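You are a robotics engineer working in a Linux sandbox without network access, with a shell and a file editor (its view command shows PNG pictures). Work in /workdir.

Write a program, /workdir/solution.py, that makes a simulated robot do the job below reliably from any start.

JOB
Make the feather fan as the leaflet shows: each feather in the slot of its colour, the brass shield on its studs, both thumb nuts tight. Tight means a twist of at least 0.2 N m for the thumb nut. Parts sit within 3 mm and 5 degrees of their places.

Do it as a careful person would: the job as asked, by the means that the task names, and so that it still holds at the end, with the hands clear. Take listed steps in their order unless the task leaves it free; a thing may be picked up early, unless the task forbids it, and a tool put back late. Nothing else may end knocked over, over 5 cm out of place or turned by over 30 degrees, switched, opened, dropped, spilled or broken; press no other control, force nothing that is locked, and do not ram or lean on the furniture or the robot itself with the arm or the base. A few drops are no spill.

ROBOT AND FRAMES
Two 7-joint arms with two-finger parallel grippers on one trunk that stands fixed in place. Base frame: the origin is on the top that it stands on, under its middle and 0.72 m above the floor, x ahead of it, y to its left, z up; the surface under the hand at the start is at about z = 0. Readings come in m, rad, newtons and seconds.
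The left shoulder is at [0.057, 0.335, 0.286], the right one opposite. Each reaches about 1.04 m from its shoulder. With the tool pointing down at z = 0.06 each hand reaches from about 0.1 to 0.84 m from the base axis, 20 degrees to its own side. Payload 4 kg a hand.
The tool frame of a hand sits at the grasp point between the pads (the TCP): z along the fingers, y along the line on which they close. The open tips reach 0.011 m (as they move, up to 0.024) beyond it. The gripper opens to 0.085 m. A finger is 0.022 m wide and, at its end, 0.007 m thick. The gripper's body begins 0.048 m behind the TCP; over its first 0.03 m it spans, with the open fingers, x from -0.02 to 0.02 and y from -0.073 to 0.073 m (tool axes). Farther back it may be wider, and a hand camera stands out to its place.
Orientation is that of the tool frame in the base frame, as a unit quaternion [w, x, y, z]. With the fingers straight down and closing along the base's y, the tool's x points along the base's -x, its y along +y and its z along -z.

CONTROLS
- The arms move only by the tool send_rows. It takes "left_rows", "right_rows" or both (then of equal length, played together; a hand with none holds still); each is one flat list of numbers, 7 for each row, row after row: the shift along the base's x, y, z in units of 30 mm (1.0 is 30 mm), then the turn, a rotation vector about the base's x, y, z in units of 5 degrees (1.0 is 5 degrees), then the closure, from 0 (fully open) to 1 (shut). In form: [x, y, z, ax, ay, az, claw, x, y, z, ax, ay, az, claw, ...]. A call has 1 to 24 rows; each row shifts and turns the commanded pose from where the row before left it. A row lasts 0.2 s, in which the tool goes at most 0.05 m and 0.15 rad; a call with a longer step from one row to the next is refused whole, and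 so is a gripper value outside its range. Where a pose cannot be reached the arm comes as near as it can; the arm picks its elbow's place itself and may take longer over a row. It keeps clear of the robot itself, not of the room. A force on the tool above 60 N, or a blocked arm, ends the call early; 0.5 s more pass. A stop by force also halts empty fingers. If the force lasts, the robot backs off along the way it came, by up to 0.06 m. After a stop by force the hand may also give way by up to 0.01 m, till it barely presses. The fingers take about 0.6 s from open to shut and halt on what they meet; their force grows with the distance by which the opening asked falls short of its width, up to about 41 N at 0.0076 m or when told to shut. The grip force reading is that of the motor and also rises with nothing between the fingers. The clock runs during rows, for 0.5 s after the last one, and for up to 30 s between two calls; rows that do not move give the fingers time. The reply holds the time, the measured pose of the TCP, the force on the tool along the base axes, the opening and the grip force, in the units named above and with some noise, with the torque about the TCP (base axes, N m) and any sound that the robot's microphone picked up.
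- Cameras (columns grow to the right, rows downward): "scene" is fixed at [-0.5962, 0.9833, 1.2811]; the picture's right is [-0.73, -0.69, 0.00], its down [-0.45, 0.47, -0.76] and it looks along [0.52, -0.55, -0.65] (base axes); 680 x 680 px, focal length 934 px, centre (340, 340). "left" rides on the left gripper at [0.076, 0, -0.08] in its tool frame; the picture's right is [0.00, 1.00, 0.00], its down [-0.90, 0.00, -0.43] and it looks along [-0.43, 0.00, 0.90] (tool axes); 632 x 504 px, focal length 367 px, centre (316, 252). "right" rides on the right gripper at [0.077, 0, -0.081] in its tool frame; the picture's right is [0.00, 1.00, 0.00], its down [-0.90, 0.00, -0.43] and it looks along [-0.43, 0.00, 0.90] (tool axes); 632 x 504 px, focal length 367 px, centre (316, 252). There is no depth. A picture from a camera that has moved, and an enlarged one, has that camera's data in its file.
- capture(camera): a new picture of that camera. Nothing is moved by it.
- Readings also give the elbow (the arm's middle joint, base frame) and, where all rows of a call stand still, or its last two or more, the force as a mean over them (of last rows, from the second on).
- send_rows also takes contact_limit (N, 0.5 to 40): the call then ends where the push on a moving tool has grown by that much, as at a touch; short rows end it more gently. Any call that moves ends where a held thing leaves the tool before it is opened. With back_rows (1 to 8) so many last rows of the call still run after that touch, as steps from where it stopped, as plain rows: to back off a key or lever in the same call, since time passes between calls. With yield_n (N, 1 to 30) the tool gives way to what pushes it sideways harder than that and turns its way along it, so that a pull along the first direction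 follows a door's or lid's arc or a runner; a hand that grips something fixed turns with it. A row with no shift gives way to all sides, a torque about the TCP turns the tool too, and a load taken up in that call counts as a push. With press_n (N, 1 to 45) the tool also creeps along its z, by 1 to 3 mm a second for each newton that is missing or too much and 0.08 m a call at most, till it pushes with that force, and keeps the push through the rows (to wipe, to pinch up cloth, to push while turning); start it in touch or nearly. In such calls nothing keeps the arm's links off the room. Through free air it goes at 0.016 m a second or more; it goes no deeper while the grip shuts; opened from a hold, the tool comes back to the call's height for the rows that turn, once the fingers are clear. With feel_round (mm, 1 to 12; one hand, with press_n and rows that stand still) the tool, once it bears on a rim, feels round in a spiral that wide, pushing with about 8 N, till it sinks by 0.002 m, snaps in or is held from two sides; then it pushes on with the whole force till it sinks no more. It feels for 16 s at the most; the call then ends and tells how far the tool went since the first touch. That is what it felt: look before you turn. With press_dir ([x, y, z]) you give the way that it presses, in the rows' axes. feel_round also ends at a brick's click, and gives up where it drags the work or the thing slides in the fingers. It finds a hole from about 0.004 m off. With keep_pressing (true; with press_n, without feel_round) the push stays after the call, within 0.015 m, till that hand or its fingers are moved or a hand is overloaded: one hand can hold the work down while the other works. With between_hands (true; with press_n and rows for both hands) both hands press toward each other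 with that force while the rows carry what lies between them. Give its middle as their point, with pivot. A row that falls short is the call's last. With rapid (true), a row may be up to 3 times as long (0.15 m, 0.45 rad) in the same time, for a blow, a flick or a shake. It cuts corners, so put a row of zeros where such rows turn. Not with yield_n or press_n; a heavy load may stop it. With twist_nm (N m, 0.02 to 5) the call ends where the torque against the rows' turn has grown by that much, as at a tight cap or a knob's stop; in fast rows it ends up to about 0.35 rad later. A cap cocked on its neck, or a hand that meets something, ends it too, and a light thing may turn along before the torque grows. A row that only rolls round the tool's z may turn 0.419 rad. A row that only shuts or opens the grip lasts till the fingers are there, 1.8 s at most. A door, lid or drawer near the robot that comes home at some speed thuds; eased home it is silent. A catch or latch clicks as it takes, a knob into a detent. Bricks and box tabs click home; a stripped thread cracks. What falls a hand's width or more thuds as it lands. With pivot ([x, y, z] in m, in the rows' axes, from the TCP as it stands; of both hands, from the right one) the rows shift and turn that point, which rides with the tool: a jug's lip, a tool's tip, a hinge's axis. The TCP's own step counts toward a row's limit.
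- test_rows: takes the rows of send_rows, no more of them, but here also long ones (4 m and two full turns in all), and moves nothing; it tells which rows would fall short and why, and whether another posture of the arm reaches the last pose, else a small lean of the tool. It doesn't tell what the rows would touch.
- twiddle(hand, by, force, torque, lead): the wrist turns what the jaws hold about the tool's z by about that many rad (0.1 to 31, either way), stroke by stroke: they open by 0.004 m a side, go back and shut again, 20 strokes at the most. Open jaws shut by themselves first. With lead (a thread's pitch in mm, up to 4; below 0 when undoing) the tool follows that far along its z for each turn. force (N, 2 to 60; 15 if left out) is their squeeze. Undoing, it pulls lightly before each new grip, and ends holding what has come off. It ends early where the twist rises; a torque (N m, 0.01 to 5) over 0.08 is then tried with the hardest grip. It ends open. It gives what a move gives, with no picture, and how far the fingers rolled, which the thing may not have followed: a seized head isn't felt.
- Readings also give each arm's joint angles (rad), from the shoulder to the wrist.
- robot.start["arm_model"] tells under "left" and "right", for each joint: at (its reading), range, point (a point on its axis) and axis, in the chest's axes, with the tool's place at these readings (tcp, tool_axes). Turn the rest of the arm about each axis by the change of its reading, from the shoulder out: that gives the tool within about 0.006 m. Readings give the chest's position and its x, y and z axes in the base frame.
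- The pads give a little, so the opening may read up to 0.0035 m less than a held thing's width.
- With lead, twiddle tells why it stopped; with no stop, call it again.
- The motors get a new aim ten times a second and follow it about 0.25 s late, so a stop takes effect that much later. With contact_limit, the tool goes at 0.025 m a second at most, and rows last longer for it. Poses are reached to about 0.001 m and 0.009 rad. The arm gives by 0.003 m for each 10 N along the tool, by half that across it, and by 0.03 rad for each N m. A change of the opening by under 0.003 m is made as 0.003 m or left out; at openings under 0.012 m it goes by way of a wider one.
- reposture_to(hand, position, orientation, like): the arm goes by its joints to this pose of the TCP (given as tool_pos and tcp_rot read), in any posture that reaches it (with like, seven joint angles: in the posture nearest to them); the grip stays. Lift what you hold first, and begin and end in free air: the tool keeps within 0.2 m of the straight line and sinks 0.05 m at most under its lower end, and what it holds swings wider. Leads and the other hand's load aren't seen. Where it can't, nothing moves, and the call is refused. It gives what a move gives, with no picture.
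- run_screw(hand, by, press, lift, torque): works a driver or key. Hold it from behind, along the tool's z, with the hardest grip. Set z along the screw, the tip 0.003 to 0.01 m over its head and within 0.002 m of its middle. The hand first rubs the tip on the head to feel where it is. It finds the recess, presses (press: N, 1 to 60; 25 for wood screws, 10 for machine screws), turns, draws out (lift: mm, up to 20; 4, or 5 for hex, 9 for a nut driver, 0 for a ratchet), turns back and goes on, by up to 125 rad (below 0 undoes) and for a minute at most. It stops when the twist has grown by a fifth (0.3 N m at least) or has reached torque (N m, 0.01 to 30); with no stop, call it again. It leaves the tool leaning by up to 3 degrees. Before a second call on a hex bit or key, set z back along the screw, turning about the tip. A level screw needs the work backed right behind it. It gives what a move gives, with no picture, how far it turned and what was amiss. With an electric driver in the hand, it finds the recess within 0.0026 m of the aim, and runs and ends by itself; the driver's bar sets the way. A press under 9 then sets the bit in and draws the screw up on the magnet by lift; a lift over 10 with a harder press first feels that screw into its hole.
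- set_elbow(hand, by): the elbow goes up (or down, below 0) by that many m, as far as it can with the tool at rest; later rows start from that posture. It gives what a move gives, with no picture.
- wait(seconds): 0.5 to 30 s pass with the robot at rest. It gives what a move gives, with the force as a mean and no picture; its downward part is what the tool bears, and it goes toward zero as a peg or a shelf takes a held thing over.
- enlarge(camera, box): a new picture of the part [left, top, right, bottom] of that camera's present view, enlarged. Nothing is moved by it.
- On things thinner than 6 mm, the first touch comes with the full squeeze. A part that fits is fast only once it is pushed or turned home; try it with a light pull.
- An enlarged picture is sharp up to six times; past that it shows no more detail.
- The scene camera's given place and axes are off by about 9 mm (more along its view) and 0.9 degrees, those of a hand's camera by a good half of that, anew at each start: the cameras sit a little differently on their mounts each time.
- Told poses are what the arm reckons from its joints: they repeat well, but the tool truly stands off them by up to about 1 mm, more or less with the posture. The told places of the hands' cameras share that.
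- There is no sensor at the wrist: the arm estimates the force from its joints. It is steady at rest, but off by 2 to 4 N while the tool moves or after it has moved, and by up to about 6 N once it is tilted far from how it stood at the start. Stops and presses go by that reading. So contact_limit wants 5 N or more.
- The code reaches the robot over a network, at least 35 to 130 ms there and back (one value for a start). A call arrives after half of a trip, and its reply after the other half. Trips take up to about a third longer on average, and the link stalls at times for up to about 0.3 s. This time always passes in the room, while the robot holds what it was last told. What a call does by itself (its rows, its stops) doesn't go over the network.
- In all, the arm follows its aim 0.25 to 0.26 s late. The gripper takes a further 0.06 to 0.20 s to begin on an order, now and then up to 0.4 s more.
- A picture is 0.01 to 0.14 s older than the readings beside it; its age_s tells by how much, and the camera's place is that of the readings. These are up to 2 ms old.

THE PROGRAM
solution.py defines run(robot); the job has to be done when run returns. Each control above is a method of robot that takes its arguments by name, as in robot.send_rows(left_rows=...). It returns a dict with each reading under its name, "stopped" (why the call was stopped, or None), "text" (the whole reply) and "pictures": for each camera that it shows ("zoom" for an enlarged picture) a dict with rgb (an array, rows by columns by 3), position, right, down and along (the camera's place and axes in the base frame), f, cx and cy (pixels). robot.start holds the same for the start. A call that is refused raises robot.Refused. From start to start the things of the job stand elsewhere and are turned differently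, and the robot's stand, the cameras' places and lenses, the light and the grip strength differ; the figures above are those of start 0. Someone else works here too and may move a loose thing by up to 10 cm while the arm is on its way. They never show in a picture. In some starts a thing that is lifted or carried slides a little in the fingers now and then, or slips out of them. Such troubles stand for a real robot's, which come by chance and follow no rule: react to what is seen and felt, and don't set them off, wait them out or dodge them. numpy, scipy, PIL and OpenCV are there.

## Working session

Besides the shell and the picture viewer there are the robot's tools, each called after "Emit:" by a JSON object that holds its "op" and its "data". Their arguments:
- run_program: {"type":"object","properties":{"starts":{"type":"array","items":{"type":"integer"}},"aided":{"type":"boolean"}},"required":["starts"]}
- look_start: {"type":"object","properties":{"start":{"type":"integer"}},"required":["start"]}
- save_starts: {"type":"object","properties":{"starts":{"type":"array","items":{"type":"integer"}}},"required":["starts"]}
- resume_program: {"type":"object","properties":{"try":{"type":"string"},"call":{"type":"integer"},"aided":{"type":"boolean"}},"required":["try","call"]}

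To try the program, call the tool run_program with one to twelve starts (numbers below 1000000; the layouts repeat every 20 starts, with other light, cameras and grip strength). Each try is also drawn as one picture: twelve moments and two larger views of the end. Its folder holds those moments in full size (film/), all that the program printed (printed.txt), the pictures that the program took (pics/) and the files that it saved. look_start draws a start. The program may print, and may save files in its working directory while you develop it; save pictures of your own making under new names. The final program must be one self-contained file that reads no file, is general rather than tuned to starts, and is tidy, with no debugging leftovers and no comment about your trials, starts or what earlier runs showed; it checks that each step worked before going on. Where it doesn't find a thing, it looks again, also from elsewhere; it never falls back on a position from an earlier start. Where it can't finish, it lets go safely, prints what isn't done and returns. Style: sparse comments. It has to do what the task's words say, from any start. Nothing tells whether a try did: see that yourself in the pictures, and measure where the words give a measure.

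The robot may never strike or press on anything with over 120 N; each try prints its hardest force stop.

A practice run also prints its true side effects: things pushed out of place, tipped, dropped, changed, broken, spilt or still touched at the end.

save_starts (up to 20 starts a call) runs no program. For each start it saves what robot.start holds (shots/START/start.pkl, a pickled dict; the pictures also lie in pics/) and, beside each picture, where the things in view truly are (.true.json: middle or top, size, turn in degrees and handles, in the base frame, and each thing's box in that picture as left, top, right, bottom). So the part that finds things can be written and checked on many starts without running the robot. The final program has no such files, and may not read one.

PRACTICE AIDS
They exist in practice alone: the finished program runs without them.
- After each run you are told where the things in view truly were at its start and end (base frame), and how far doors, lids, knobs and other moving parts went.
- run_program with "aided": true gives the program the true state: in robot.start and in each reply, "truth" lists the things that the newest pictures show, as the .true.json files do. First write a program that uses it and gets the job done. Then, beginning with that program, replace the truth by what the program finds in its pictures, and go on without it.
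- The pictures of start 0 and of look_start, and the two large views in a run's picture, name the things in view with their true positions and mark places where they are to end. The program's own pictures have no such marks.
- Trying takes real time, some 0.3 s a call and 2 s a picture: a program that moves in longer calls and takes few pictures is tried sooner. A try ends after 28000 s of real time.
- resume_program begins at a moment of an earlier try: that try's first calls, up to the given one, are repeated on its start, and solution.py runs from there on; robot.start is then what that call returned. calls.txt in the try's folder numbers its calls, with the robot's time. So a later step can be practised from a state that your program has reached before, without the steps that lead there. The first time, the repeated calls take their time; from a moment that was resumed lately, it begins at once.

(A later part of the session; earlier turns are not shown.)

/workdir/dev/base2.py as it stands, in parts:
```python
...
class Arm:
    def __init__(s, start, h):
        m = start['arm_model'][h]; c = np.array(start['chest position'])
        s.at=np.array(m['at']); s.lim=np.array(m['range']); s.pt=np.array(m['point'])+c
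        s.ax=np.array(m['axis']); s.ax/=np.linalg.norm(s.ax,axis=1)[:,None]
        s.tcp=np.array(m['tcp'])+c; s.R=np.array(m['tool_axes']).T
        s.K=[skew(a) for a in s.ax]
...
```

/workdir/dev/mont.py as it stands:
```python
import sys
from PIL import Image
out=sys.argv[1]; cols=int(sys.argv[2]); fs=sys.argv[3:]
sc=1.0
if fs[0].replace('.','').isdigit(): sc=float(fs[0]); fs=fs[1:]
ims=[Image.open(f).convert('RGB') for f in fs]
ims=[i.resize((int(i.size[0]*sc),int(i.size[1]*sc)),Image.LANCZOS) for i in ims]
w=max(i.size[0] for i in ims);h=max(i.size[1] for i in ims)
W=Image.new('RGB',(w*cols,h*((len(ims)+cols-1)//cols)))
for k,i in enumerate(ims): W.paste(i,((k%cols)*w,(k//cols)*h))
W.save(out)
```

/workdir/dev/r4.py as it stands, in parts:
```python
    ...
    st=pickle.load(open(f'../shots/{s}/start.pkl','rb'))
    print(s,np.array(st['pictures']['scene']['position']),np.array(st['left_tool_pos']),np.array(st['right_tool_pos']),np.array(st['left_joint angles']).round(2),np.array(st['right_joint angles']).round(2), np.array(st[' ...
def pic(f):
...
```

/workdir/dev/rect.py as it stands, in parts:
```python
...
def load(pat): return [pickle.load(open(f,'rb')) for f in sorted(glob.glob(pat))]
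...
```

View /workdir/pics/m.png

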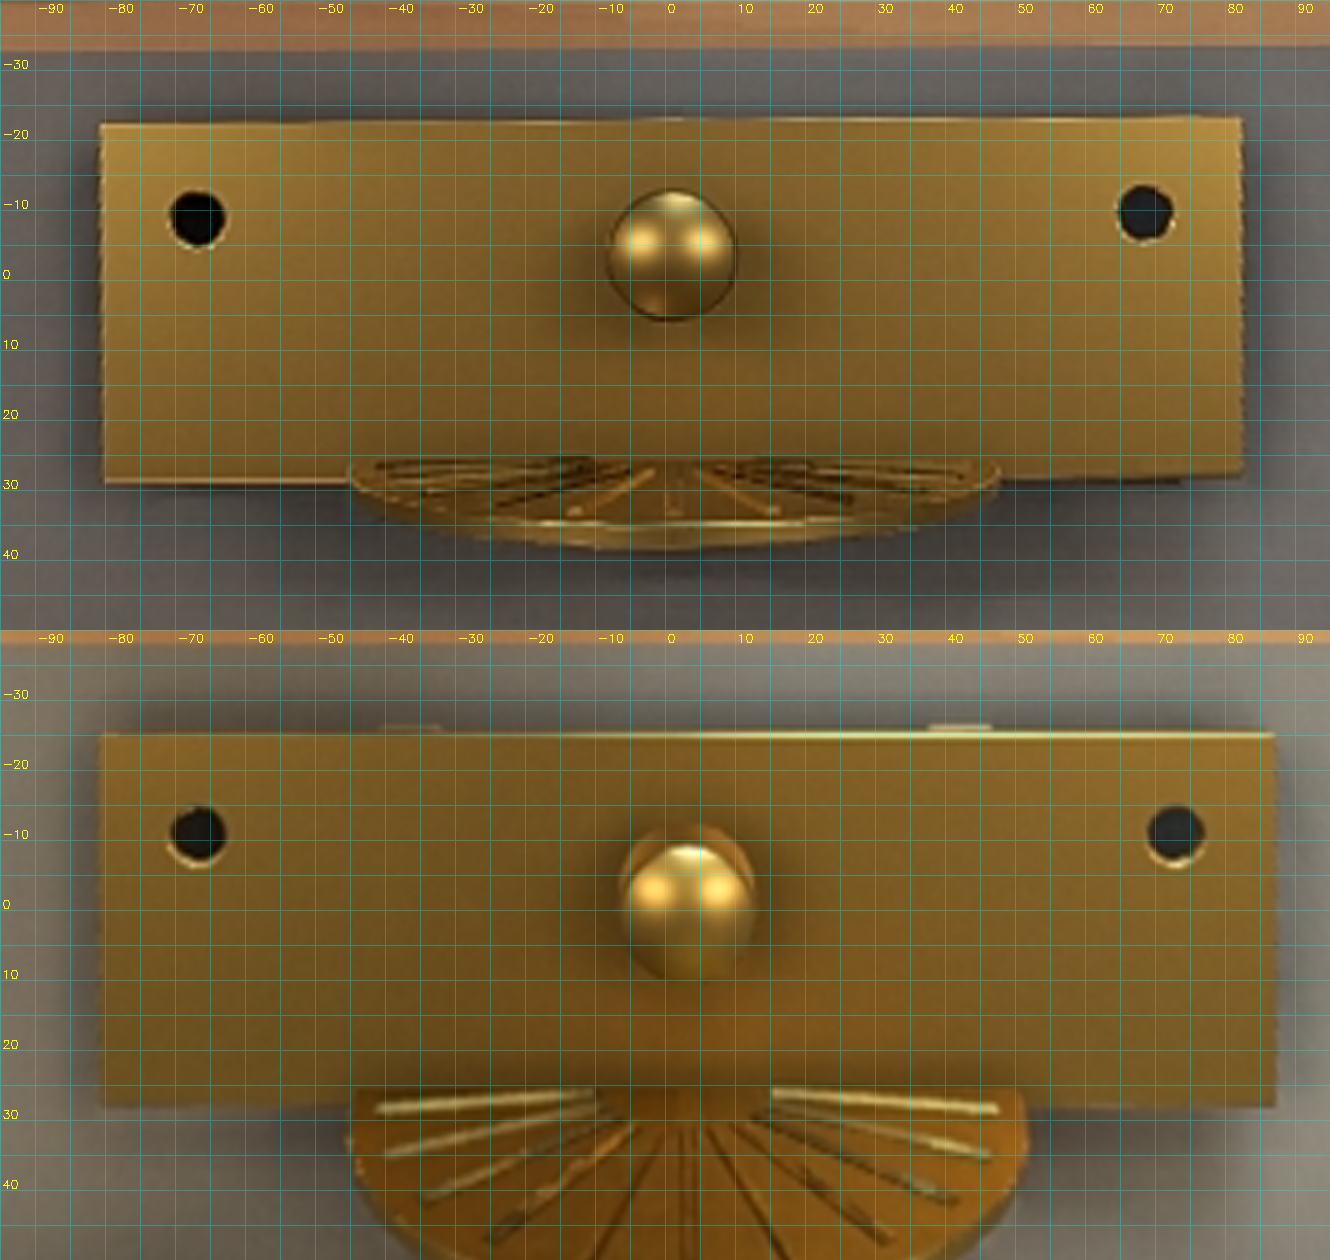

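```bash
cd /workdir/dev
cat > k1.py <<'E'
import numpy as np
from scipy.spatial.transform import Rotation as Rot

HANDS = ('left', 'right')
X, Y, Z = np.eye(3)


def unit(v):
    return v / np.linalg.norm(v, axis=-1, keepdims=True)


def turn(axis, deg):
    return Rot.from_rotvec(np.radians(deg) * np.asarray(axis, float)).as_matrix()


def frame(R=np.eye(3), p=(0, 0, 0)):
    T = np.eye(4)
    T[:3, :3], T[:3, 3] = R, p
    return T


def shift(x=0., y=0., z=0.):
    return frame(p=(x, y, z))


def apply(T, pts):
    return np.asarray(pts) @ T[:3, :3].T + T[:3, 3]


inv = np.linalg.inv


class Arm:
    """Kinematics of one arm, for many postures at once."""

    def __init__(self, start, hand):
        m, chest = start['arm_model'][hand], np.array(start['chest position'])
        self.at, self.axis = np.array(m['at']), unit(np.array(m['axis']))
        self.low, self.high = np.array(m['range']).T
        self.point = np.array(m['point']) + chest
        self.tool = frame(Rot.from_matrix(np.array(m['tool_axes']).T).as_matrix(), np.array(m['tcp']) + chest)
        self.cross = np.array([np.cross(np.eye(3), a) for a in self.axis])
        self.seeds = np.random.default_rng(0).uniform(self.low, self.high, (96, 7)) * [1, .5, 1, 1, 1, .8, 1]

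    def forward(self, q):
        d = np.atleast_2d(q) - self.at
        K = self.cross
        turns = np.eye(3) + np.sin(d)[..., None, None] * K + (1 - np.cos(d))[..., None, None] * (K @ K)
        R, t = np.tile(np.eye(3), (len(d), 1, 1)), np.zeros((len(d), 3))
        points, axes = np.empty((2, len(d), 7, 3))
        for i in range(7):
            points[:, i], axes[:, i] = R @ self.point[i] + t, R @ self.axis[i]
            R = R @ turns[:, i]
            t = points[:, i] - R @ self.point[i]
        T = np.tile(np.eye(4), (len(d), 1, 1))
        T[:, :3, :3], T[:, :3, 3] = R, t
        return T @ self.tool, points, axes

    def inverse(self, goal, q, steps=30):
        q = np.array(np.atleast_2d(q), float)
        for _ in range(steps):
            T, points, axes = self.forward(q)
            spin = Rot.from_matrix(goal[:3, :3] @ T[:, :3, :3].transpose(0, 2, 1)).as_rotvec()
            error = np.c_[goal[:3, 3] - T[:, :3, 3], .3 * spin]
            good = np.linalg.norm(error, axis=1) < 1e-4
            if good.all():
                break
            J = np.concatenate([np.cross(axes, T[:, None, :3, 3] - points), .3 * axes], 2)
            dq = (J @ np.linalg.solve(J.transpose(0, 2, 1) @ J + 1e-4 * np.eye(6), error[..., None]))[..., 0]
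            q += dq * np.minimum(1, .6 / (np.abs(dq).max(1, keepdims=True) + 1e-9))
            q = (q + np.pi) % (2 * np.pi) - np.pi
        return q, good

    def slack(self, q):
        return np.minimum(q - self.low, self.high - q).min(-1)


def gripper_boxes(opening):
    h = opening / 2
    tip = np.sqrt(.0575 ** 2 - (h - .0055) ** 2) - .033
    finger = [(.011, h, h + .0065, tip - .006, tip),
              (.011, h, h + .013, tip - .0375, tip - .006),
              (.0135, h, h + .022, tip - .046, tip - .0375),
              (.0195, max(0, h - .012), h + .032, tip - .064, tip - .046),
              (.0195, 0, max(.052, h + .031), tip - .078, tip - .064),
              (.0195, 0, max(.063, h + .028), -.095, tip - .078)]
    boxes = [(-x, x, *sorted((s * a, s * b)), c, d) for x, a, b, c, d in finger for s in (-1, 1)]
    boxes += [(-.0375, .0375, -.0425, .0425, -.15, -.075), (-.055, -.03, -.02, .02, -.125, -.083),
              (.03, .1, -.047, .047, -.125, -.078), (-.045, .085, -.05, .05, -.185, -.125)]
    b = np.array(boxes).reshape(-1, 3, 2)
    return b.mean(2), (b[..., 1] - b[..., 0]) / 2


def balls(points, radius):
    points = np.reshape(points, (-1, 3))
    return np.c_[points, np.broadcast_to(radius, len(points))]


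def rod(a, b, radius, n):
    return balls(np.linspace(a, b, n), radius)


def slab(xs, ys, top, radius):
    axes = [np.linspace(a + radius, b - radius, int((b - a) / radius / 1.4) + 1) for a, b in (xs, ys)]
    return balls(np.stack(np.meshgrid(*axes, top - radius), -1), radius)


def placed(T, shape):
    return np.c_[apply(T, shape[:, :3]), shape[:, 3]]


def feather_shape(length):
    parts = [rod((0, 0, .008), (0, 0, .023), .006, 4)]
    for z in np.arange(.03, length, .006):
        half = min(.017, .006 + .031 * (z - .028) / (length - .028), .008 + .6 * (length - z)) - .002
        parts.append(rod((0, -half, z), (0, half, z), .002, 5))
    return np.vstack(parts)


LINK_RADII = np.repeat([.05, .052, .048, .045], [6, 12, 10, 4])


def arm_balls(T, points):
    shoulder, elbow, wrist = points[:, 1], points[:, 3], points[:, 5]
    flange = T[:, :3, 3] - .19 * T[:, :3, 2]
    spans = [(shoulder * [1, 1, 0], shoulder, 6), (shoulder, elbow, 12), (elbow, wrist, 10), (wrist, flange, 4)]
    return np.concatenate([np.linspace(a, b, n + 1, axis=1)[:, 1:] for a, b, n in spans], 1)


def box_gap(T, boxes, shape):
    """Least distance between the gripper at the poses T and a set of balls."""
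    local = (shape[:, :3] - T[:, None, :3, 3]) @ T[:, :3, :3]
    i, j = np.nonzero((np.abs(local - [.015, 0, -.08]) - shape[:, 3:] < [.125, .115, .145]).all(2))
    d = np.abs(local[i, j, None] - boxes[0]) - boxes[1]
    d = np.linalg.norm(np.maximum(d, 0), axis=2) + np.minimum(d.max(2), 0)
    gap = np.full(len(T), .04)
    np.minimum.at(gap, i, d.min(1) - shape[j, 3])
    return gap


def ball_gap(centres, radii, shape):
    flat = centres.reshape(-1, 3)
    d2 = (flat ** 2).sum(1)[:, None] + (shape[:, :3] ** 2).sum(1) - 2 * flat @ shape[:, :3].T
    d = (np.sqrt(np.maximum(d2, 0)) - shape[:, 3]).min(1)
    return (d.reshape(centres.shape[:2]) - radii).min(1)
E
cat > s1.py <<'E'
from k1 import *
import pickle,time,itertools
np.set_printoptions(precision=3,suppress=True,linewidth=200)
st=pickle.load(open('../shots/2/start.pkl','rb'))
A={h:Arm(st,h) for h in HANDS}
print(A['left'].point, A['left'].tool)
LONG,SHORT=.1545,.1095
AC=np.array([.31,.085,.007])
def slot(row,phi): return frame(turn(X,-phi),AC+[(.019,.049)[row],0,0])@shift(z=.0735)
def grasp(psi,th,top=.026,e=.011):
    R=turn(Z,psi)@turn(Y,-th)@np.diag([-1.,1,-1])
    return frame(R,[0,0,top]-R@[-.011,0,.024-e])
foot=np.vstack([slab((.245,.375),(-.035,.205),.031,.008)]+[rod((.324,.085+.068*np.sin(a),.007+.068*np.cos(a)),(.364,.085+.068*np.sin(a),.007+.068*np.cos(a)),.006,7) for a in np.radians(np.arange(-70,71,5))]+[rod((.272,y,.033),(.272,y,.044),.003,3) for y in (.016,.154)])
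shield=np.vstack([slab((-.026,.026),(-.082,.082),0,.006),rod((-.006,0,.005),(-.006,0,.012),.009,2)]+[rod((.0245,0,0),(.0245,.047*np.sin(a),.047*np.cos(a)),.003,8) for a in np.radians(np.arange(-90,91,10))])
mast=np.vstack([rod((0,0,.03),(0,0,.09),.055,2),rod((-.07,0,.1),(.09,0,.1),.035,6),rod((0,0,.09),(-.144,0,.715),.025,25),rod((-.144,0,.715),(-.14,0,.87),.03,6),rod((-.14,0,.87),(0,0,.83),.07,4)])
leaf=np.vstack([rod((.51+.18*t,-.52,.265*t),(.51+.18*t,-.08,.265*t),.02,18) for t in np.linspace(0,1,14)])
racks=np.vstack([slab((.288,.312),(-.385,-.21),.0315,.006),slab((.368,.392),(-.352,-.24),.0315,.006),slab((.288,.312),(.24,.415),.0315,.006),slab((.368,.392),(.27,.445),.0315,.006)])
duster=slab((.5,.68),(.32,.52),.055,.03)
static=np.vstack([foot,mast,leaf,racks,duster])
def clear(h,q,opening,world):
    T,P,_=A[h].forward(q); B=arm_balls(T,P)
    o=A['left' if h=='right' else 'right'].point[1]
    col=np.vstack([rod((o[0],o[1],0),(o[0],o[1],.286),.05,8),[[o[0],o[1],.286,.068]]])
    own=A[h].point[1]; own=np.vstack([rod((own[0],own[1],0),(own[0],own[1],.286),.05,8)])
    W=np.vstack([world,col])
    g=box_gap(T,gripper_boxes(opening),np.vstack([W,own]))
    a=np.minimum(ball_gap(B[:,8:],LINK_RADII[8:],W),(B[:,8:,2]-LINK_RADII[8:]).min(1))
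    return g,a
def postures(h,T,opening,world):
    q,ok=A[h].inverse(T,A[h].seeds); q=q[ok&(A[h].slack(q)>0.02)]
    if not len(q): return None
    g,a=clear(h,q,opening,world)
    s=np.minimum(A[h].slack(q)/.3,a/.03); i=s.argmax()
    return q[i],A[h].slack(q[i]),g[i],a[i]
if __name__=='__main__':
    rack={'b1':(.3,-.235),'y1':(.3,-.297),'b2':(.3,-.359),'y2':(.38,-.265),'w':(.38,-.327)}
    back=np.vstack([placed(slot(1,p)@frame(turn(X,-3.4*np.sign(p))),feather_shape(LONG)) for p in (-40,-24,-8,8,24,40)])
    def table(name,T,world):
        print(name)
        for h in HANDS:
            for th in (25,30,38,45):
                s=''
                for psi in range(-90,91,15):
                    r=postures(h,T@grasp(psi,th),.016,world)
                    s+='     .      ' if r is None or r[2]<-0.004 or r[3]<0 else ' %3.2f/%2.0f/%2.0f '%(r[1],r[2]*1000,min(99,r[3]*1000))
                print(h[0],th,s)
    print('    ',''.join('%7d     '%p for p in range(-90,91,15)))
    for n,(x,y) in rack.items():
        oth=[placed(shift(a,b,.0315),feather_shape(SHORT)) for m,(a,b) in rack.items() if m!=n and a>=x]
        table(n,shift(x,y,.0315),np.vstack([static,placed(shift(.215,-.29,.02),shield)]+oth))
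    for p in (-32,-16,0,16,32):
        oth=[placed(slot(0,o)@frame(turn(X,-3.4*np.sign(o))),feather_shape(SHORT)) for o in (-32,-16,16,32) if abs(o)>abs(p)]
        table(p,slot(0,p),np.vstack([static,back]+oth))
E
time python s1.py
```

```text
[[0.06  0.33  0.157]
 [0.057 0.335 0.286]
 [0.131 0.383 0.477]
 [0.203 0.422 0.671]
 [0.344 0.269 0.659]
 [0.417 0.193 0.652]
 [0.417 0.193 0.485]] [[-1.     0.     0.003  0.418]
 [ 0.     1.     0.     0.193]
 [-0.002  0.    -1.     0.343]
 [ 0.     0.     0.     1.   ]]
         -90         -75         -60         -45         -30         -15           0          15          30          45          60          75          90     
b1
l 25  0.84/ 7/99  0.79/ 6/99  0.79/ 6/99  0.83/ 6/99  0.92/ 6/98  1.01/ 7/64  1.16/ 8/34  1.02/-1/16      .           .           .           .           .      
l 30  0.75/ 6/99  0.70/ 6/99  0.70/ 5/99  0.75/ 5/99  0.85/ 5/95  0.67/ 6/53  0.41/ 7/14      .           .           .           .           .           .      
l 38  0.64/ 4/99  0.57/ 4/99  0.57/ 4/99  0.63/ 4/99  0.76/ 4/96  0.79/ 4/44      .           .           .           .           .           .           .      
l 45  0.56/ 3/99  0.47/ 2/99  0.47/ 2/99  0.55/ 2/99  0.70/ 3/99  0.66/ 2/46      .           .           .           .           .           .           .      
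r 25  0.35/ 7/99  0.26/ 6/99  0.16/ 6/99  0.04/ 6/99      .           .           .           .           .           .           .           .           .      
r 30  0.40/ 6/56  0.30/ 6/99  0.18/ 5/99  0.05/ 5/99      .           .           .           .           .           .           .           .           .      
r 38  0.48/ 4/59  0.37/ 4/99  0.23/ 4/99  0.08/ 4/99      .           .           .           .           .           .           .           .           .      
r 45  0.56/ 3/69  0.43/ 2/99  0.28/ 2/99  0.12/ 2/99      .           .           .           .           .           .           .           .           .      
y1
l 25      .           .           .           .           .       0.92/-1/23  1.04/ 8/ 2      .           .           .           .           .           .      
l 30      .           .           .           .           .       0.57/ 3/ 5      .           .           .           .           .           .           .      
l 38      .           .           .           .       0.55/-2/40      .           .           .           .           .           .           .           .      
l 45      .           .           .           .           .           .           .           .           .           .           .           .           .      
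r 25      .           .           .           .           .           .           .           .           .           .           .           .           .      
r 30      .           .           .           .           .           .           .           .           .           .           .           .           .      
r 38      .           .           .           .           .           .           .           .           .           .           .           .           .      
r 45      .           .           .           .           .           .           .           .           .           .           .           .           .      
b2
l 25      .           .           .           .           .       0.89/-1/ 1      .           .           .           .           .           .           .      
l 30      .           .           .           .           .           .           .           .           .           .           .           .           .      
l 38      .           .           .           .           .           .           .           .           .           .           .           .           .      
l 45      .           .           .           .           .           .           .           .           .           .           .           .           .      
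r 25      .           .           .           .           .           .           .           .           .           .           .       0.12/ 7/99  0.22/ 7/99 
r 30      .           .           .           .           .           .           .           .           .           .           .       0.14/ 6/99  0.26/ 5/99 
r 38      .           .           .           .           .           .           .           .           .           .       0.05/ 4/99  0.20/ 3/99  0.33/ 4/99 
r 45      .           .           .           .           .           .           .           .           .           .       0.09/ 2/99  0.25/ 3/99  0.39/ 3/99 
y2
l 25  1.07/ 7/99  1.03/ 6/99  1.01/ 6/99  1.05/ 6/99  1.12/ 6/99  1.06/ 7/99  1.11/ 8/81  0.89/-1/76      .           .           .           .           .      
l 30  0.99/ 5/99  0.94/ 6/99  0.91/ 5/99  0.95/ 5/99  1.04/ 5/99  1.16/ 6/83  1.13/ 7/56  0.90/ 3/48      .           .           .           .           .      
l 38  0.90/ 4/99  0.80/ 3/99  0.77/ 4/99  0.82/ 4/99  0.93/ 4/99  1.08/ 1/58      .           .           .           .           .           .           .      
l 45  0.82/ 3/99  0.70/ 3/99  0.67/ 2/99  0.72/ 2/99  0.85/ 3/99      .           .           .           .           .           .           .           .      
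r 25  0.49/ 7/99  0.38/ 6/58  0.27/ 6/64  0.15/ 6/99  0.03/ 6/99      .           .           .           .           .           .           .           .      
r 30  0.53/ 5/84  0.41/ 6/53  0.27/ 5/32  0.13/ 5/99      .           .           .           .           .           .           .           .           .      
r 38  0.60/ 4/79  0.45/ 3/52  0.29/ 4/38  0.12/ 4/49      .           .           .           .           .           .           .           .           .      
r 45  0.66/ 3/96  0.50/ 3/75  0.32/ 2/58  0.13/ 2/34      .           .           .           .           .           .           .           .           .      
w
l 25      .           .           .           .           .       0.97/-1/79  0.73/ 8/69  0.40/ 7/44      .           .           .           .           .      
l 30      .           .           .           .           .       0.99/ 3/55  0.79/ 7/41  0.41/ 6/47      .           .           .           .           .      
l 38      .           .           .           .           .           .           .       0.28/ 4/ 9      .           .           .           .           .      
l 45      .           .           .           .           .           .           .           .           .           .           .           .           .      
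r 25      .           .           .           .           .           .           .           .           .       0.04/ 6/99  0.15/ 6/99  0.27/ 6/99  0.39/ 7/99 
r 30      .           .           .           .           .           .           .           .           .           .       0.14/ 5/99  0.28/ 6/99  0.42/ 5/99 
r 38      .           .           .           .           .           .           .           .           .           .       0.14/ 4/99  0.31/ 3/99  0.47/ 4/99 
r 45      .           .           .           .           .           .           .           .           .           .       0.16/ 2/99  0.35/ 3/99  0.52/ 3/99 
-32
l 25      .           .           .       0.57/-1/72  0.61/ 8/81  0.67/ 9/88  0.75/ 9/91  0.85/ 9/88  0.74/ 8/81  0.61/ 5/70      .           .           .      
l 30      .           .           .       0.48/ 3/77  0.53/ 6/90  0.60/ 7/98  0.71/ 8/99  0.82/ 7/96  0.73/ 6/77  0.58/ 6/77  0.45/-2/64      .           .      
l 38      .           .           .       0.34/ 5/86  0.40/ 4/99  0.50/ 4/99  0.63/ 5/88  0.78/ 4/88  0.71/ 4/62  0.55/ 5/57  0.38/ 2/57      .           .      
l 45      .           .       0.21/-4/70  0.22/ 3/94  0.29/ 3/99  0.41/ 2/78  0.57/ 3/64  0.70/ 3/66  0.62/ 3/63  0.43/ 3/53  0.33/ 3/37      .           .      
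r 25      .           .           .       0.39/-1/72  0.27/ 8/81  0.15/ 9/88  0.04/ 9/91      .           .           .           .           .           .      
r 30      .           .           .       0.42/ 3/77  0.29/ 6/90  0.15/ 7/98  0.02/ 8/99      .           .           .           .           .           .      
r 38      .           .           .       0.49/ 5/86  0.33/ 4/99  0.17/ 4/99      .           .           .           .           .           .           .      
r 45      .           .       0.72/-4/70  0.56/ 3/94  0.38/ 3/99  0.21/ 2/78  0.04/ 3/64      .           .           .           .           .           .      
-16
l 25      .           .           .       0.29/ 1/72  0.32/ 6/81  0.39/ 2/88  0.48/ 1/91  0.59/-4/88      .           .           .           .           .      
l 30      .           .           .       0.20/ 3/80  0.24/ 5/90  0.32/ 2/98  0.43/ 1/99  0.56/-1/98      .           .           .           .           .      
l 38      .           .           .       0.06/ 4/87  0.11/ 4/99  0.22/ 2/99  0.37/ 1/99  0.53/-2/99      .           .           .           .           .      
l 45      .           .           .           .           .       0.15/ 2/90  0.32/ 0/69  0.51/-3/75      .           .           .           .           .      
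r 25      .           .           .       0.72/ 1/72  0.60/ 6/81  0.47/ 2/88  0.35/ 1/91  0.25/-4/88      .           .           .           .           .      
r 30      .           .           .       0.76/ 3/80  0.62/ 5/90  0.47/ 2/98  0.33/ 1/99  0.20/-1/98      .           .           .           .           .      
r 38      .           .           .       0.82/ 4/87  0.65/ 4/99  0.48/ 2/99  0.30/ 1/99  0.14/-2/99      .           .           .           .           .      
r 45      .           .       0.80/-2/68  0.88/ 3/94  0.69/ 3/99  0.50/ 2/90  0.30/ 0/69  0.12/-3/75      .           .           .           .           .      
0
l 25      .           .           .           .           .       0.10/-4/88  0.19/ 1/95  0.30/-4/88      .           .           .           .           .      
l 30      .           .           .           .           .       0.03/-1/98  0.15/ 1/99  0.28/-1/98      .           .           .           .           .      
l 38      .           .           .           .           .           .       0.09/ 1/99  0.25/-2/99      .           .           .           .           .      
l 45      .           .           .           .           .           .       0.05/ 0/94  0.24/-3/81      .           .           .           .           .      
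r 25      .           .           .           .           .       0.82/-4/88  0.69/ 1/95  0.57/-4/88      .           .           .           .           .      
r 30      .           .           .           .           .       0.81/-1/98  0.66/ 1/99  0.52/-1/98      .           .           .           .           .      
r 38      .           .           .           .           .       0.79/-2/99  0.62/ 1/99  0.44/-2/99      .           .           .           .           .      
r 45      .           .           .           .           .       0.80/-3/82  0.59/ 0/94  0.39/-3/81      .           .           .           .           .      
16
l 25      .           .           .           .           .           .           .           .       0.14/ 6/81  0.25/ 1/72      .           .           .      
l 30      .           .           .           .           .           .           .           .       0.13/ 5/90  0.27/ 3/80      .           .           .      
l 38      .           .           .           .           .           .           .           .       0.14/ 4/99  0.30/ 4/87      .           .           .      
l 45      .           .           .           .           .           .           .           .       0.16/ 3/99  0.34/ 3/94  0.51/-2/68      .           .      
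r 25      .           .           .           .           .       0.87/-4/72  0.96/ 1/91  0.92/ 2/88  0.83/ 6/81  0.76/ 1/72      .           .           .      
r 30      .           .           .           .           .       0.88/-1/48  0.98/ 1/79  0.86/ 2/98  0.75/ 5/90  0.68/ 3/80      .           .           .      
r 38      .           .           .           .           .       0.15/-2/15  0.61/ 1/60  0.76/ 2/99  0.63/ 4/99  0.54/ 4/87      .           .           .      
r 45      .           .           .           .           .           .       0.55/ 0/52  0.69/ 2/99  0.53/ 3/99  0.42/ 3/94  0.38/-2/68      .           .      
32
l 25      .           .           .           .           .           .           .           .           .           .           .           .           .      
l 30      .           .           .           .           .           .           .           .           .           .           .           .           .      
l 38      .           .           .           .           .           .           .           .           .       0.02/ 5/86      .           .           .      
l 45      .           .           .           .           .           .           .           .           .       0.06/ 3/94  0.23/-4/70      .           .      
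r 25      .           .           .           .       0.20/ 8/22  0.39/ 9/18  0.57/ 9/26  0.78/ 9/51  0.80/ 8/81  0.77/-1/72      .           .           .      
r 30      .           .           .           .       0.07/ 6/ 8      .       0.70/ 8/ 4  0.83/ 7/36  0.82/ 6/78  0.85/ 3/77      .           .           .      
r 38      .           .           .           .           .           .           .       0.31/ 4/24  0.86/ 4/77  0.87/ 5/86      .           .           .      
r 45      .           .           .           .           .           .           .       0.26/ 2/26  0.84/ 3/84  0.74/ 3/94  0.70/-4/70      .           .      
real	1m2.921s
user	1m53.711s
sys	0m5.671s
```

```bash
cd /workdir/dev; cat > s2.py <<'E'
import os; os.environ['OMP_NUM_THREADS']='1'
from s1 import *
rack={'b1':(.3,-.235),'y1':(.3,-.297),'b2':(.3,-.359),'y2':(.38,-.265),'w':(.38,-.327)}
back=np.vstack([placed(slot(1,p)@frame(turn(X,-3.4*np.sign(p))),feather_shape(LONG)) for p in (-40,-24,-8,8,24,40)])
def tab(h,n,phi,left,done,psis,ths):
    print(h,n,phi); print('   ',''.join('%12d          '%p for p in psis))
    W1=np.vstack([static,placed(shift(.215,-.29,.02),shield)]+[placed(shift(*rack[m],.0315),feather_shape(SHORT)) for m in left])
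    W2=np.vstack([static,back]+[placed(slot(0,o)@frame(turn(X,-3.4*np.sign(o))),feather_shape(SHORT)) for o in done])
    for th in ths:
        s=''
        for psi in psis:
            G=grasp(psi,th,top=.024)
            a=postures(h,shift(*rack[n],.0315)@G,.022,W1); b=postures(h,slot(0,phi)@G,.016,W2)
            v=feather_shape(SHORT)[4:]; v=v[v[:,2]>.035]
            own=box_gap(G[None],gripper_boxes(.012),v)[0]
            f=lambda r:'    .    ' if r is None else '%3.2f/%1.0f/%2.0f'%(r[1],r[2]*1000,min(99,r[3]*1000))
            s+='|%9s %9s %2.0f'%(f(a),f(b),own*1000)
        print(th,s)
tab('right','b1',16,['y1','b2','y2','w'],[],range(-60,-29,5),(15,20,25,30,35,40,45))
tab('right','y2',32,['y1','b2','w'],[16],range(-45,-9,5),(15,20,25,30,35))
tab('left','y1',-32,['b2','w'],[16,32],range(-45,-9,5),(20,25,30,35))
tab('left','b2',-16,['w'],[16,32,-32],range(-45,-9,5),(20,25,30,35))
tab('left','w',0,[],[16,32,-32,-16],range(-10,16,5),(15,20,25,30,35))
E
time python s2.py
```

```text
[[0.06  0.33  0.157]
 [0.057 0.335 0.286]
 [0.131 0.383 0.477]
 [0.203 0.422 0.671]
 [0.344 0.269 0.659]
 [0.417 0.193 0.652]
 [0.417 0.193 0.485]] [[-1.     0.     0.003  0.418]
 [ 0.     1.     0.     0.193]
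 [-0.002  0.    -1.     0.343]
 [ 0.     0.     0.     1.   ]]
right b1 16
             -60                   -55                   -50                   -45                   -40                   -35                   -30          
15 |0.12/8/99 0.49/-14/48 -10|0.10/8/99 0.52/-10/51 -11|0.07/8/99 0.54/-7/53 -11|0.05/8/99 0.59/-3/56 -10|0.02/8/99 0.63/0/58 -9|    .     0.64/2/60 -8|    .     0.71/5/62 -7
20 |0.14/6/99 0.41/-8/52 -8|0.10/6/99 0.46/-6/55 -8|0.07/6/99 0.51/-4/59 -7|0.04/6/99 0.55/-0/62 -6|    .     0.60/2/65 -5|    .     0.65/5/68 -4|    .     0.70/8/71 -4
25 |0.15/5/99 0.33/-7/56 -6|0.12/5/99 0.39/-5/61 -5|0.08/5/99 0.45/-3/65 -5|0.04/5/99 0.51/-0/66 -5|    .     0.57/4/65 -4|    .     0.63/6/62 -3|    .     0.69/6/61 -2
30 |0.18/3/99 0.26/-8/60 -4|0.14/3/99 0.33/-5/54 -3|0.09/3/99 0.40/-3/47 -2|0.05/3/99 0.46/2/45 -2|    .     0.53/4/39 -1|    .     0.47/4/35  0|    .     0.49/4/34  1
35 |0.21/2/99 0.17/-6/45 -0|0.16/2/99 0.26/-2/33  0|0.12/2/99 0.32/1/30  1|0.07/2/99 0.39/3/22  1|    .     0.23/3/14  1|    .     0.60/3/10  2|    .     0.68/3/ 8  2
40 |0.24/2/99 0.10/-5/22  2|0.19/2/99 0.18/-2/20  2|0.14/1/99 0.18/2/17  2|0.09/1/99 0.32/2/ 4  2|0.03/2/99 0.46/2/-7  2|    .     0.58/2/-13  3|    .     0.67/2/-15  3
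45 |0.28/1/99     .      3|0.23/1/99 0.09/1/ 9  3|0.17/1/99 0.07/1/ 4  3|0.12/1/99 0.15/1/-9  3|0.06/1/99 0.36/1/-22  3|    .     0.46/1/-30  4|    .     0.66/1/-32  4
right y2 32
             -45                   -40                   -35                   -30                   -25                   -20                   -15                   -10          
15 |0.20/4/87 0.07/-3/56 -10|0.17/-0/84 0.12/0/58 -9|0.15/-1/81 0.18/2/60 -8|0.13/-0/79 0.23/5/62 -7|0.11/2/76 0.28/4/64 -6|0.09/-1/74 0.32/2/65 -5|0.08/-5/71 0.37/0/65 -3|0.06/-10/69 0.41/-1/68 -3
20 |0.17/4/86     .     -6|0.14/-1/83 0.10/5/44 -5|0.11/-4/79 0.17/5/41 -4|0.08/-4/75 0.23/4/38 -4|0.05/-4/72 0.30/3/36 -3|0.02/-2/69 0.35/1/37 -3|    .     0.41/-0/41 -2|    .     0.45/-1/45 -1
25 |0.15/4/87     .     -5|0.11/-1/82 0.07/5/23 -4|0.07/-5/77 0.16/4/16 -3|0.03/-8/73 0.21/3/22 -2|    .     0.23/3/23 -1|    .     0.31/1/20  0|    .     0.40/-1/18  1|    .     0.47/-2/18  2
30 |0.13/3/88     .     -2|0.08/-1/83 0.05/4/ 6 -1|0.04/-5/77 0.09/4/ 9  0|    .     0.07/3/ 8  1|    .     0.18/2/ 1  1|    .     0.31/1/-5  2|    .     0.43/-1/-7  2|    .     0.53/-2/-7  3
35 |0.13/2/90     .      1|0.07/-1/84 0.02/3/-8  1|    .     0.02/3/-4  2|    .     0.03/2/-10  2|    .     0.02/2/-18  2|    .     0.32/0/-26  3|    .     0.39/-1/-29  3|    .     0.62/-2/-29  4
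left y1 -32
             -45                   -40                   -35                   -30                   -25                   -20                   -15                   -10          
20 |0.95/6/89 0.66/-2/63 -6|0.95/6/81 0.66/-0/66 -5|0.85/6/73 0.67/5/68 -4|0.91/6/64 0.68/8/71 -4|0.66/6/56 0.70/8/73 -3|0.80/7/49 0.72/8/75 -3|0.82/7/42 0.73/8/77 -2|0.93/8/36 0.76/9/78 -1
25 |0.99/5/86 0.57/-0/71 -5|1.07/5/75 0.57/5/74 -4|0.79/5/64 0.59/6/77 -3|0.85/5/53 0.60/6/80 -2|0.93/5/42 0.62/6/83 -1|0.79/5/32 0.64/7/85  0|0.92/6/22 0.67/7/87  1|1.04/6/13 0.69/7/88  2
30 |0.95/2/85 0.48/3/76 -2|0.98/1/72 0.49/4/82 -1|0.71/3/59 0.50/4/87  0|0.80/3/45 0.52/4/90  1|0.89/3/31 0.54/4/92  1|0.97/4/17 0.57/5/95  2|0.57/4/ 4 0.60/5/98  2|0.58/4/-7 0.63/5/99  3
35 |0.88/-1/86 0.39/3/81  1|0.92/-2/72 0.40/3/88  1|0.97/-1/56 0.42/3/94  2|0.79/1/40 0.44/3/99  2|0.32/2/23 0.47/3/99  2|0.33/2/ 7 0.50/3/99  3|1.15/2/-9 0.54/3/99  3|1.09/-2/-24 0.57/4/99  4
left b2 -16
             -45                   -40                   -35                   -30                   -25                   -20                   -15                   -10          
20 |0.68/6/63 0.38/-0/63 -6|0.68/6/55 0.38/0/66 -5|0.82/6/48 0.39/3/68 -4|0.88/6/41 0.40/5/71 -4|0.92/6/35 0.41/5/73 -3|0.87/7/30 0.43/3/75 -3|0.80/7/26 0.45/2/77 -2|0.73/8/24 0.47/1/78 -1
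25 |0.68/5/52 0.29/-2/71 -5|0.75/5/42 0.29/-1/74 -4|0.44/5/31 0.30/3/77 -3|0.48/5/21 0.32/5/80 -2|0.52/5/12 0.34/4/83 -1|0.27/5/ 5 0.36/3/85  0|0.89/5/-0 0.38/2/87  1|0.07/6/-3 0.41/1/88  2
30 |0.65/3/44 0.20/-6/79 -2|0.46/3/30 0.20/-1/83 -1|0.37/3/17 0.22/2/87  0|0.57/4/ 4 0.24/4/90  1|0.66/3/-8 0.26/4/92  1|0.70/3/-18 0.29/3/95  2|0.96/4/-26 0.32/1/98  2|0.31/4/-31 0.35/1/99  3
35 |0.62/2/40 0.11/-6/83  1|0.72/2/24 0.12/-3/90  1|0.81/2/ 7 0.13/1/97  2|0.69/2/-9 0.16/3/99  2|0.69/-3/-24 0.19/3/99  2|0.86/-7/-39 0.22/2/99  3|0.90/-3/-50 0.26/1/99  3|0.92/-1/-58 0.30/1/99  4
left w 0
             -10                    -5                     0                     5                    10                    15          
15 |0.74/9/94 0.26/-6/70 -3|0.69/10/69 0.28/-4/72 -2|0.63/10/64 0.29/-1/73 -1|0.55/10/68 0.32/-4/72 -2|0.47/9/75 0.34/-6/70 -3|0.36/9/83 0.36/-7/68 -3
20 |0.83/8/95 0.19/-3/80 -1|0.77/8/81 0.21/-0/82  1|0.70/9/82 0.24/0/83  2|0.62/8/62 0.27/-0/82  1|0.52/8/55 0.30/-3/80 -1|0.39/7/59 0.33/-6/78 -2
25 |0.91/6/73 0.13/-1/90  2|0.83/7/69 0.16/-0/92  3|0.73/7/68 0.19/0/94  3|0.64/7/68 0.22/-0/92  3|0.55/6/71 0.26/-1/90  2|0.41/5/43 0.30/-3/88  1
30 |0.98/4/47 0.07/-1/99  3|0.89/5/43 0.10/-1/99  3|0.79/6/40 0.14/0/99  4|0.67/5/41 0.19/-1/99  3|0.46/4/44 0.23/-1/99  3|0.41/4/46 0.28/-2/96  2
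35 |0.40/-3/23     .      4|0.31/-3/17 0.06/-1/99  4|0.83/-2/14 0.11/-0/99  5|0.70/0/15 0.16/-1/99  4|0.44/3/19 0.21/-1/99  4|0.35/2/22 0.26/-2/99  3
real	0m28.255s
user	0m25.012s
sys	0m3.126s
```

```bash
cd /workdir
python dev/mont.py pics/m.png 5 0.5 $(for i in 0 1 2 3 4 5 6 7 8 9 10 11 12 13 14 15 16 17 18 19; do echo shots/$i/pics/000_scene.png; done)
```

```text
(no output)
```

View /workdir/pics/m.png

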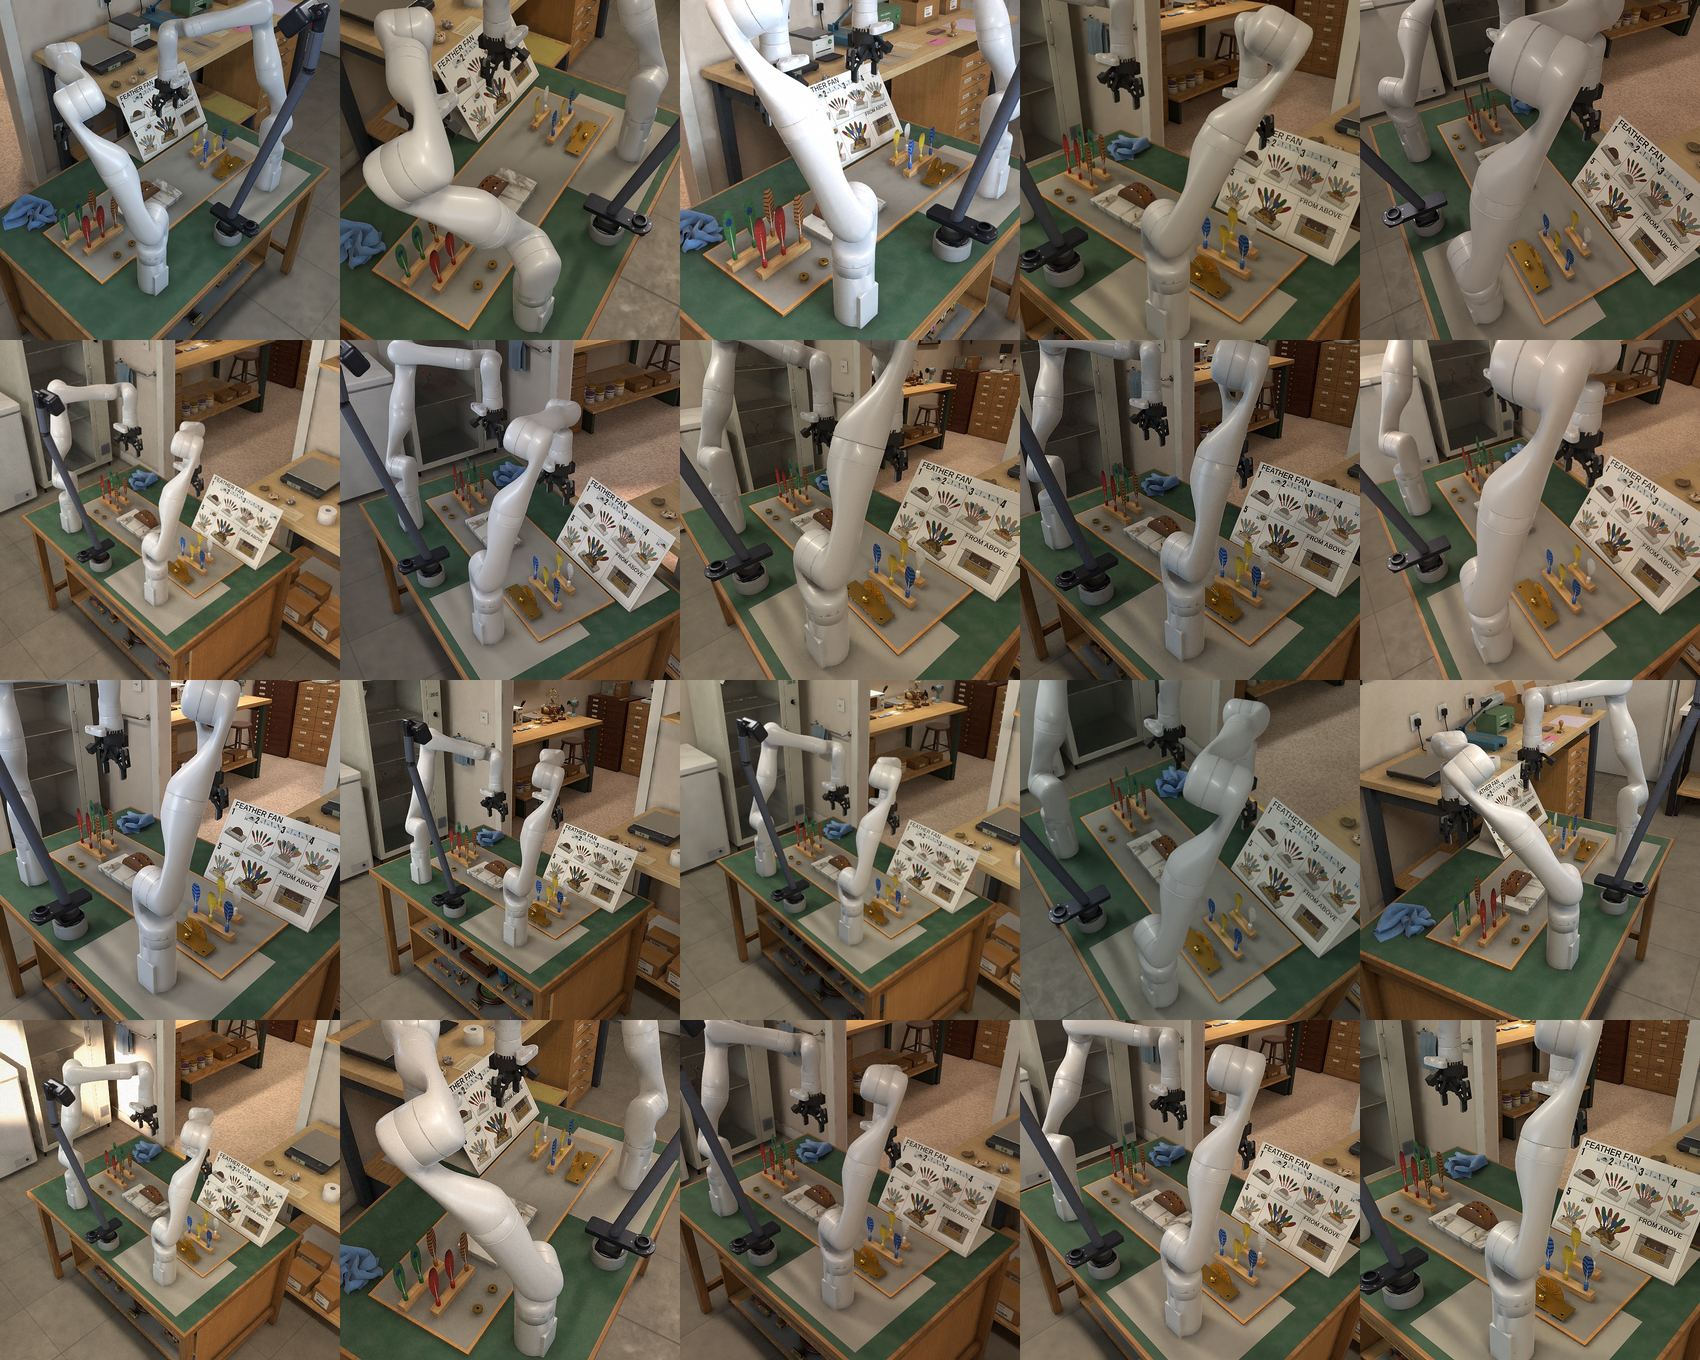

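```bash
cd /workdir; python dev/mont.py pics/m.png 3 0.85 runs/009_start2/pics/{012,016,019,025,057,059}_zoom.png; grep -n "send_rows\|reposture" runs/009_start2/calls.txt | head -5; tail -5 runs/009_start2/calls.txt
```

```text
1:1 1.0 s send_rows
2:2 12.3 s reposture_to
3:3 13.9 s send_rows
4:4 21.6 s reposture_to
5:5 23.0 s send_rows
92 132.7 s capture
93 163.3 s wait
94 163.4 s enlarge
95 163.5 s capture
96 163.7 s capture
```

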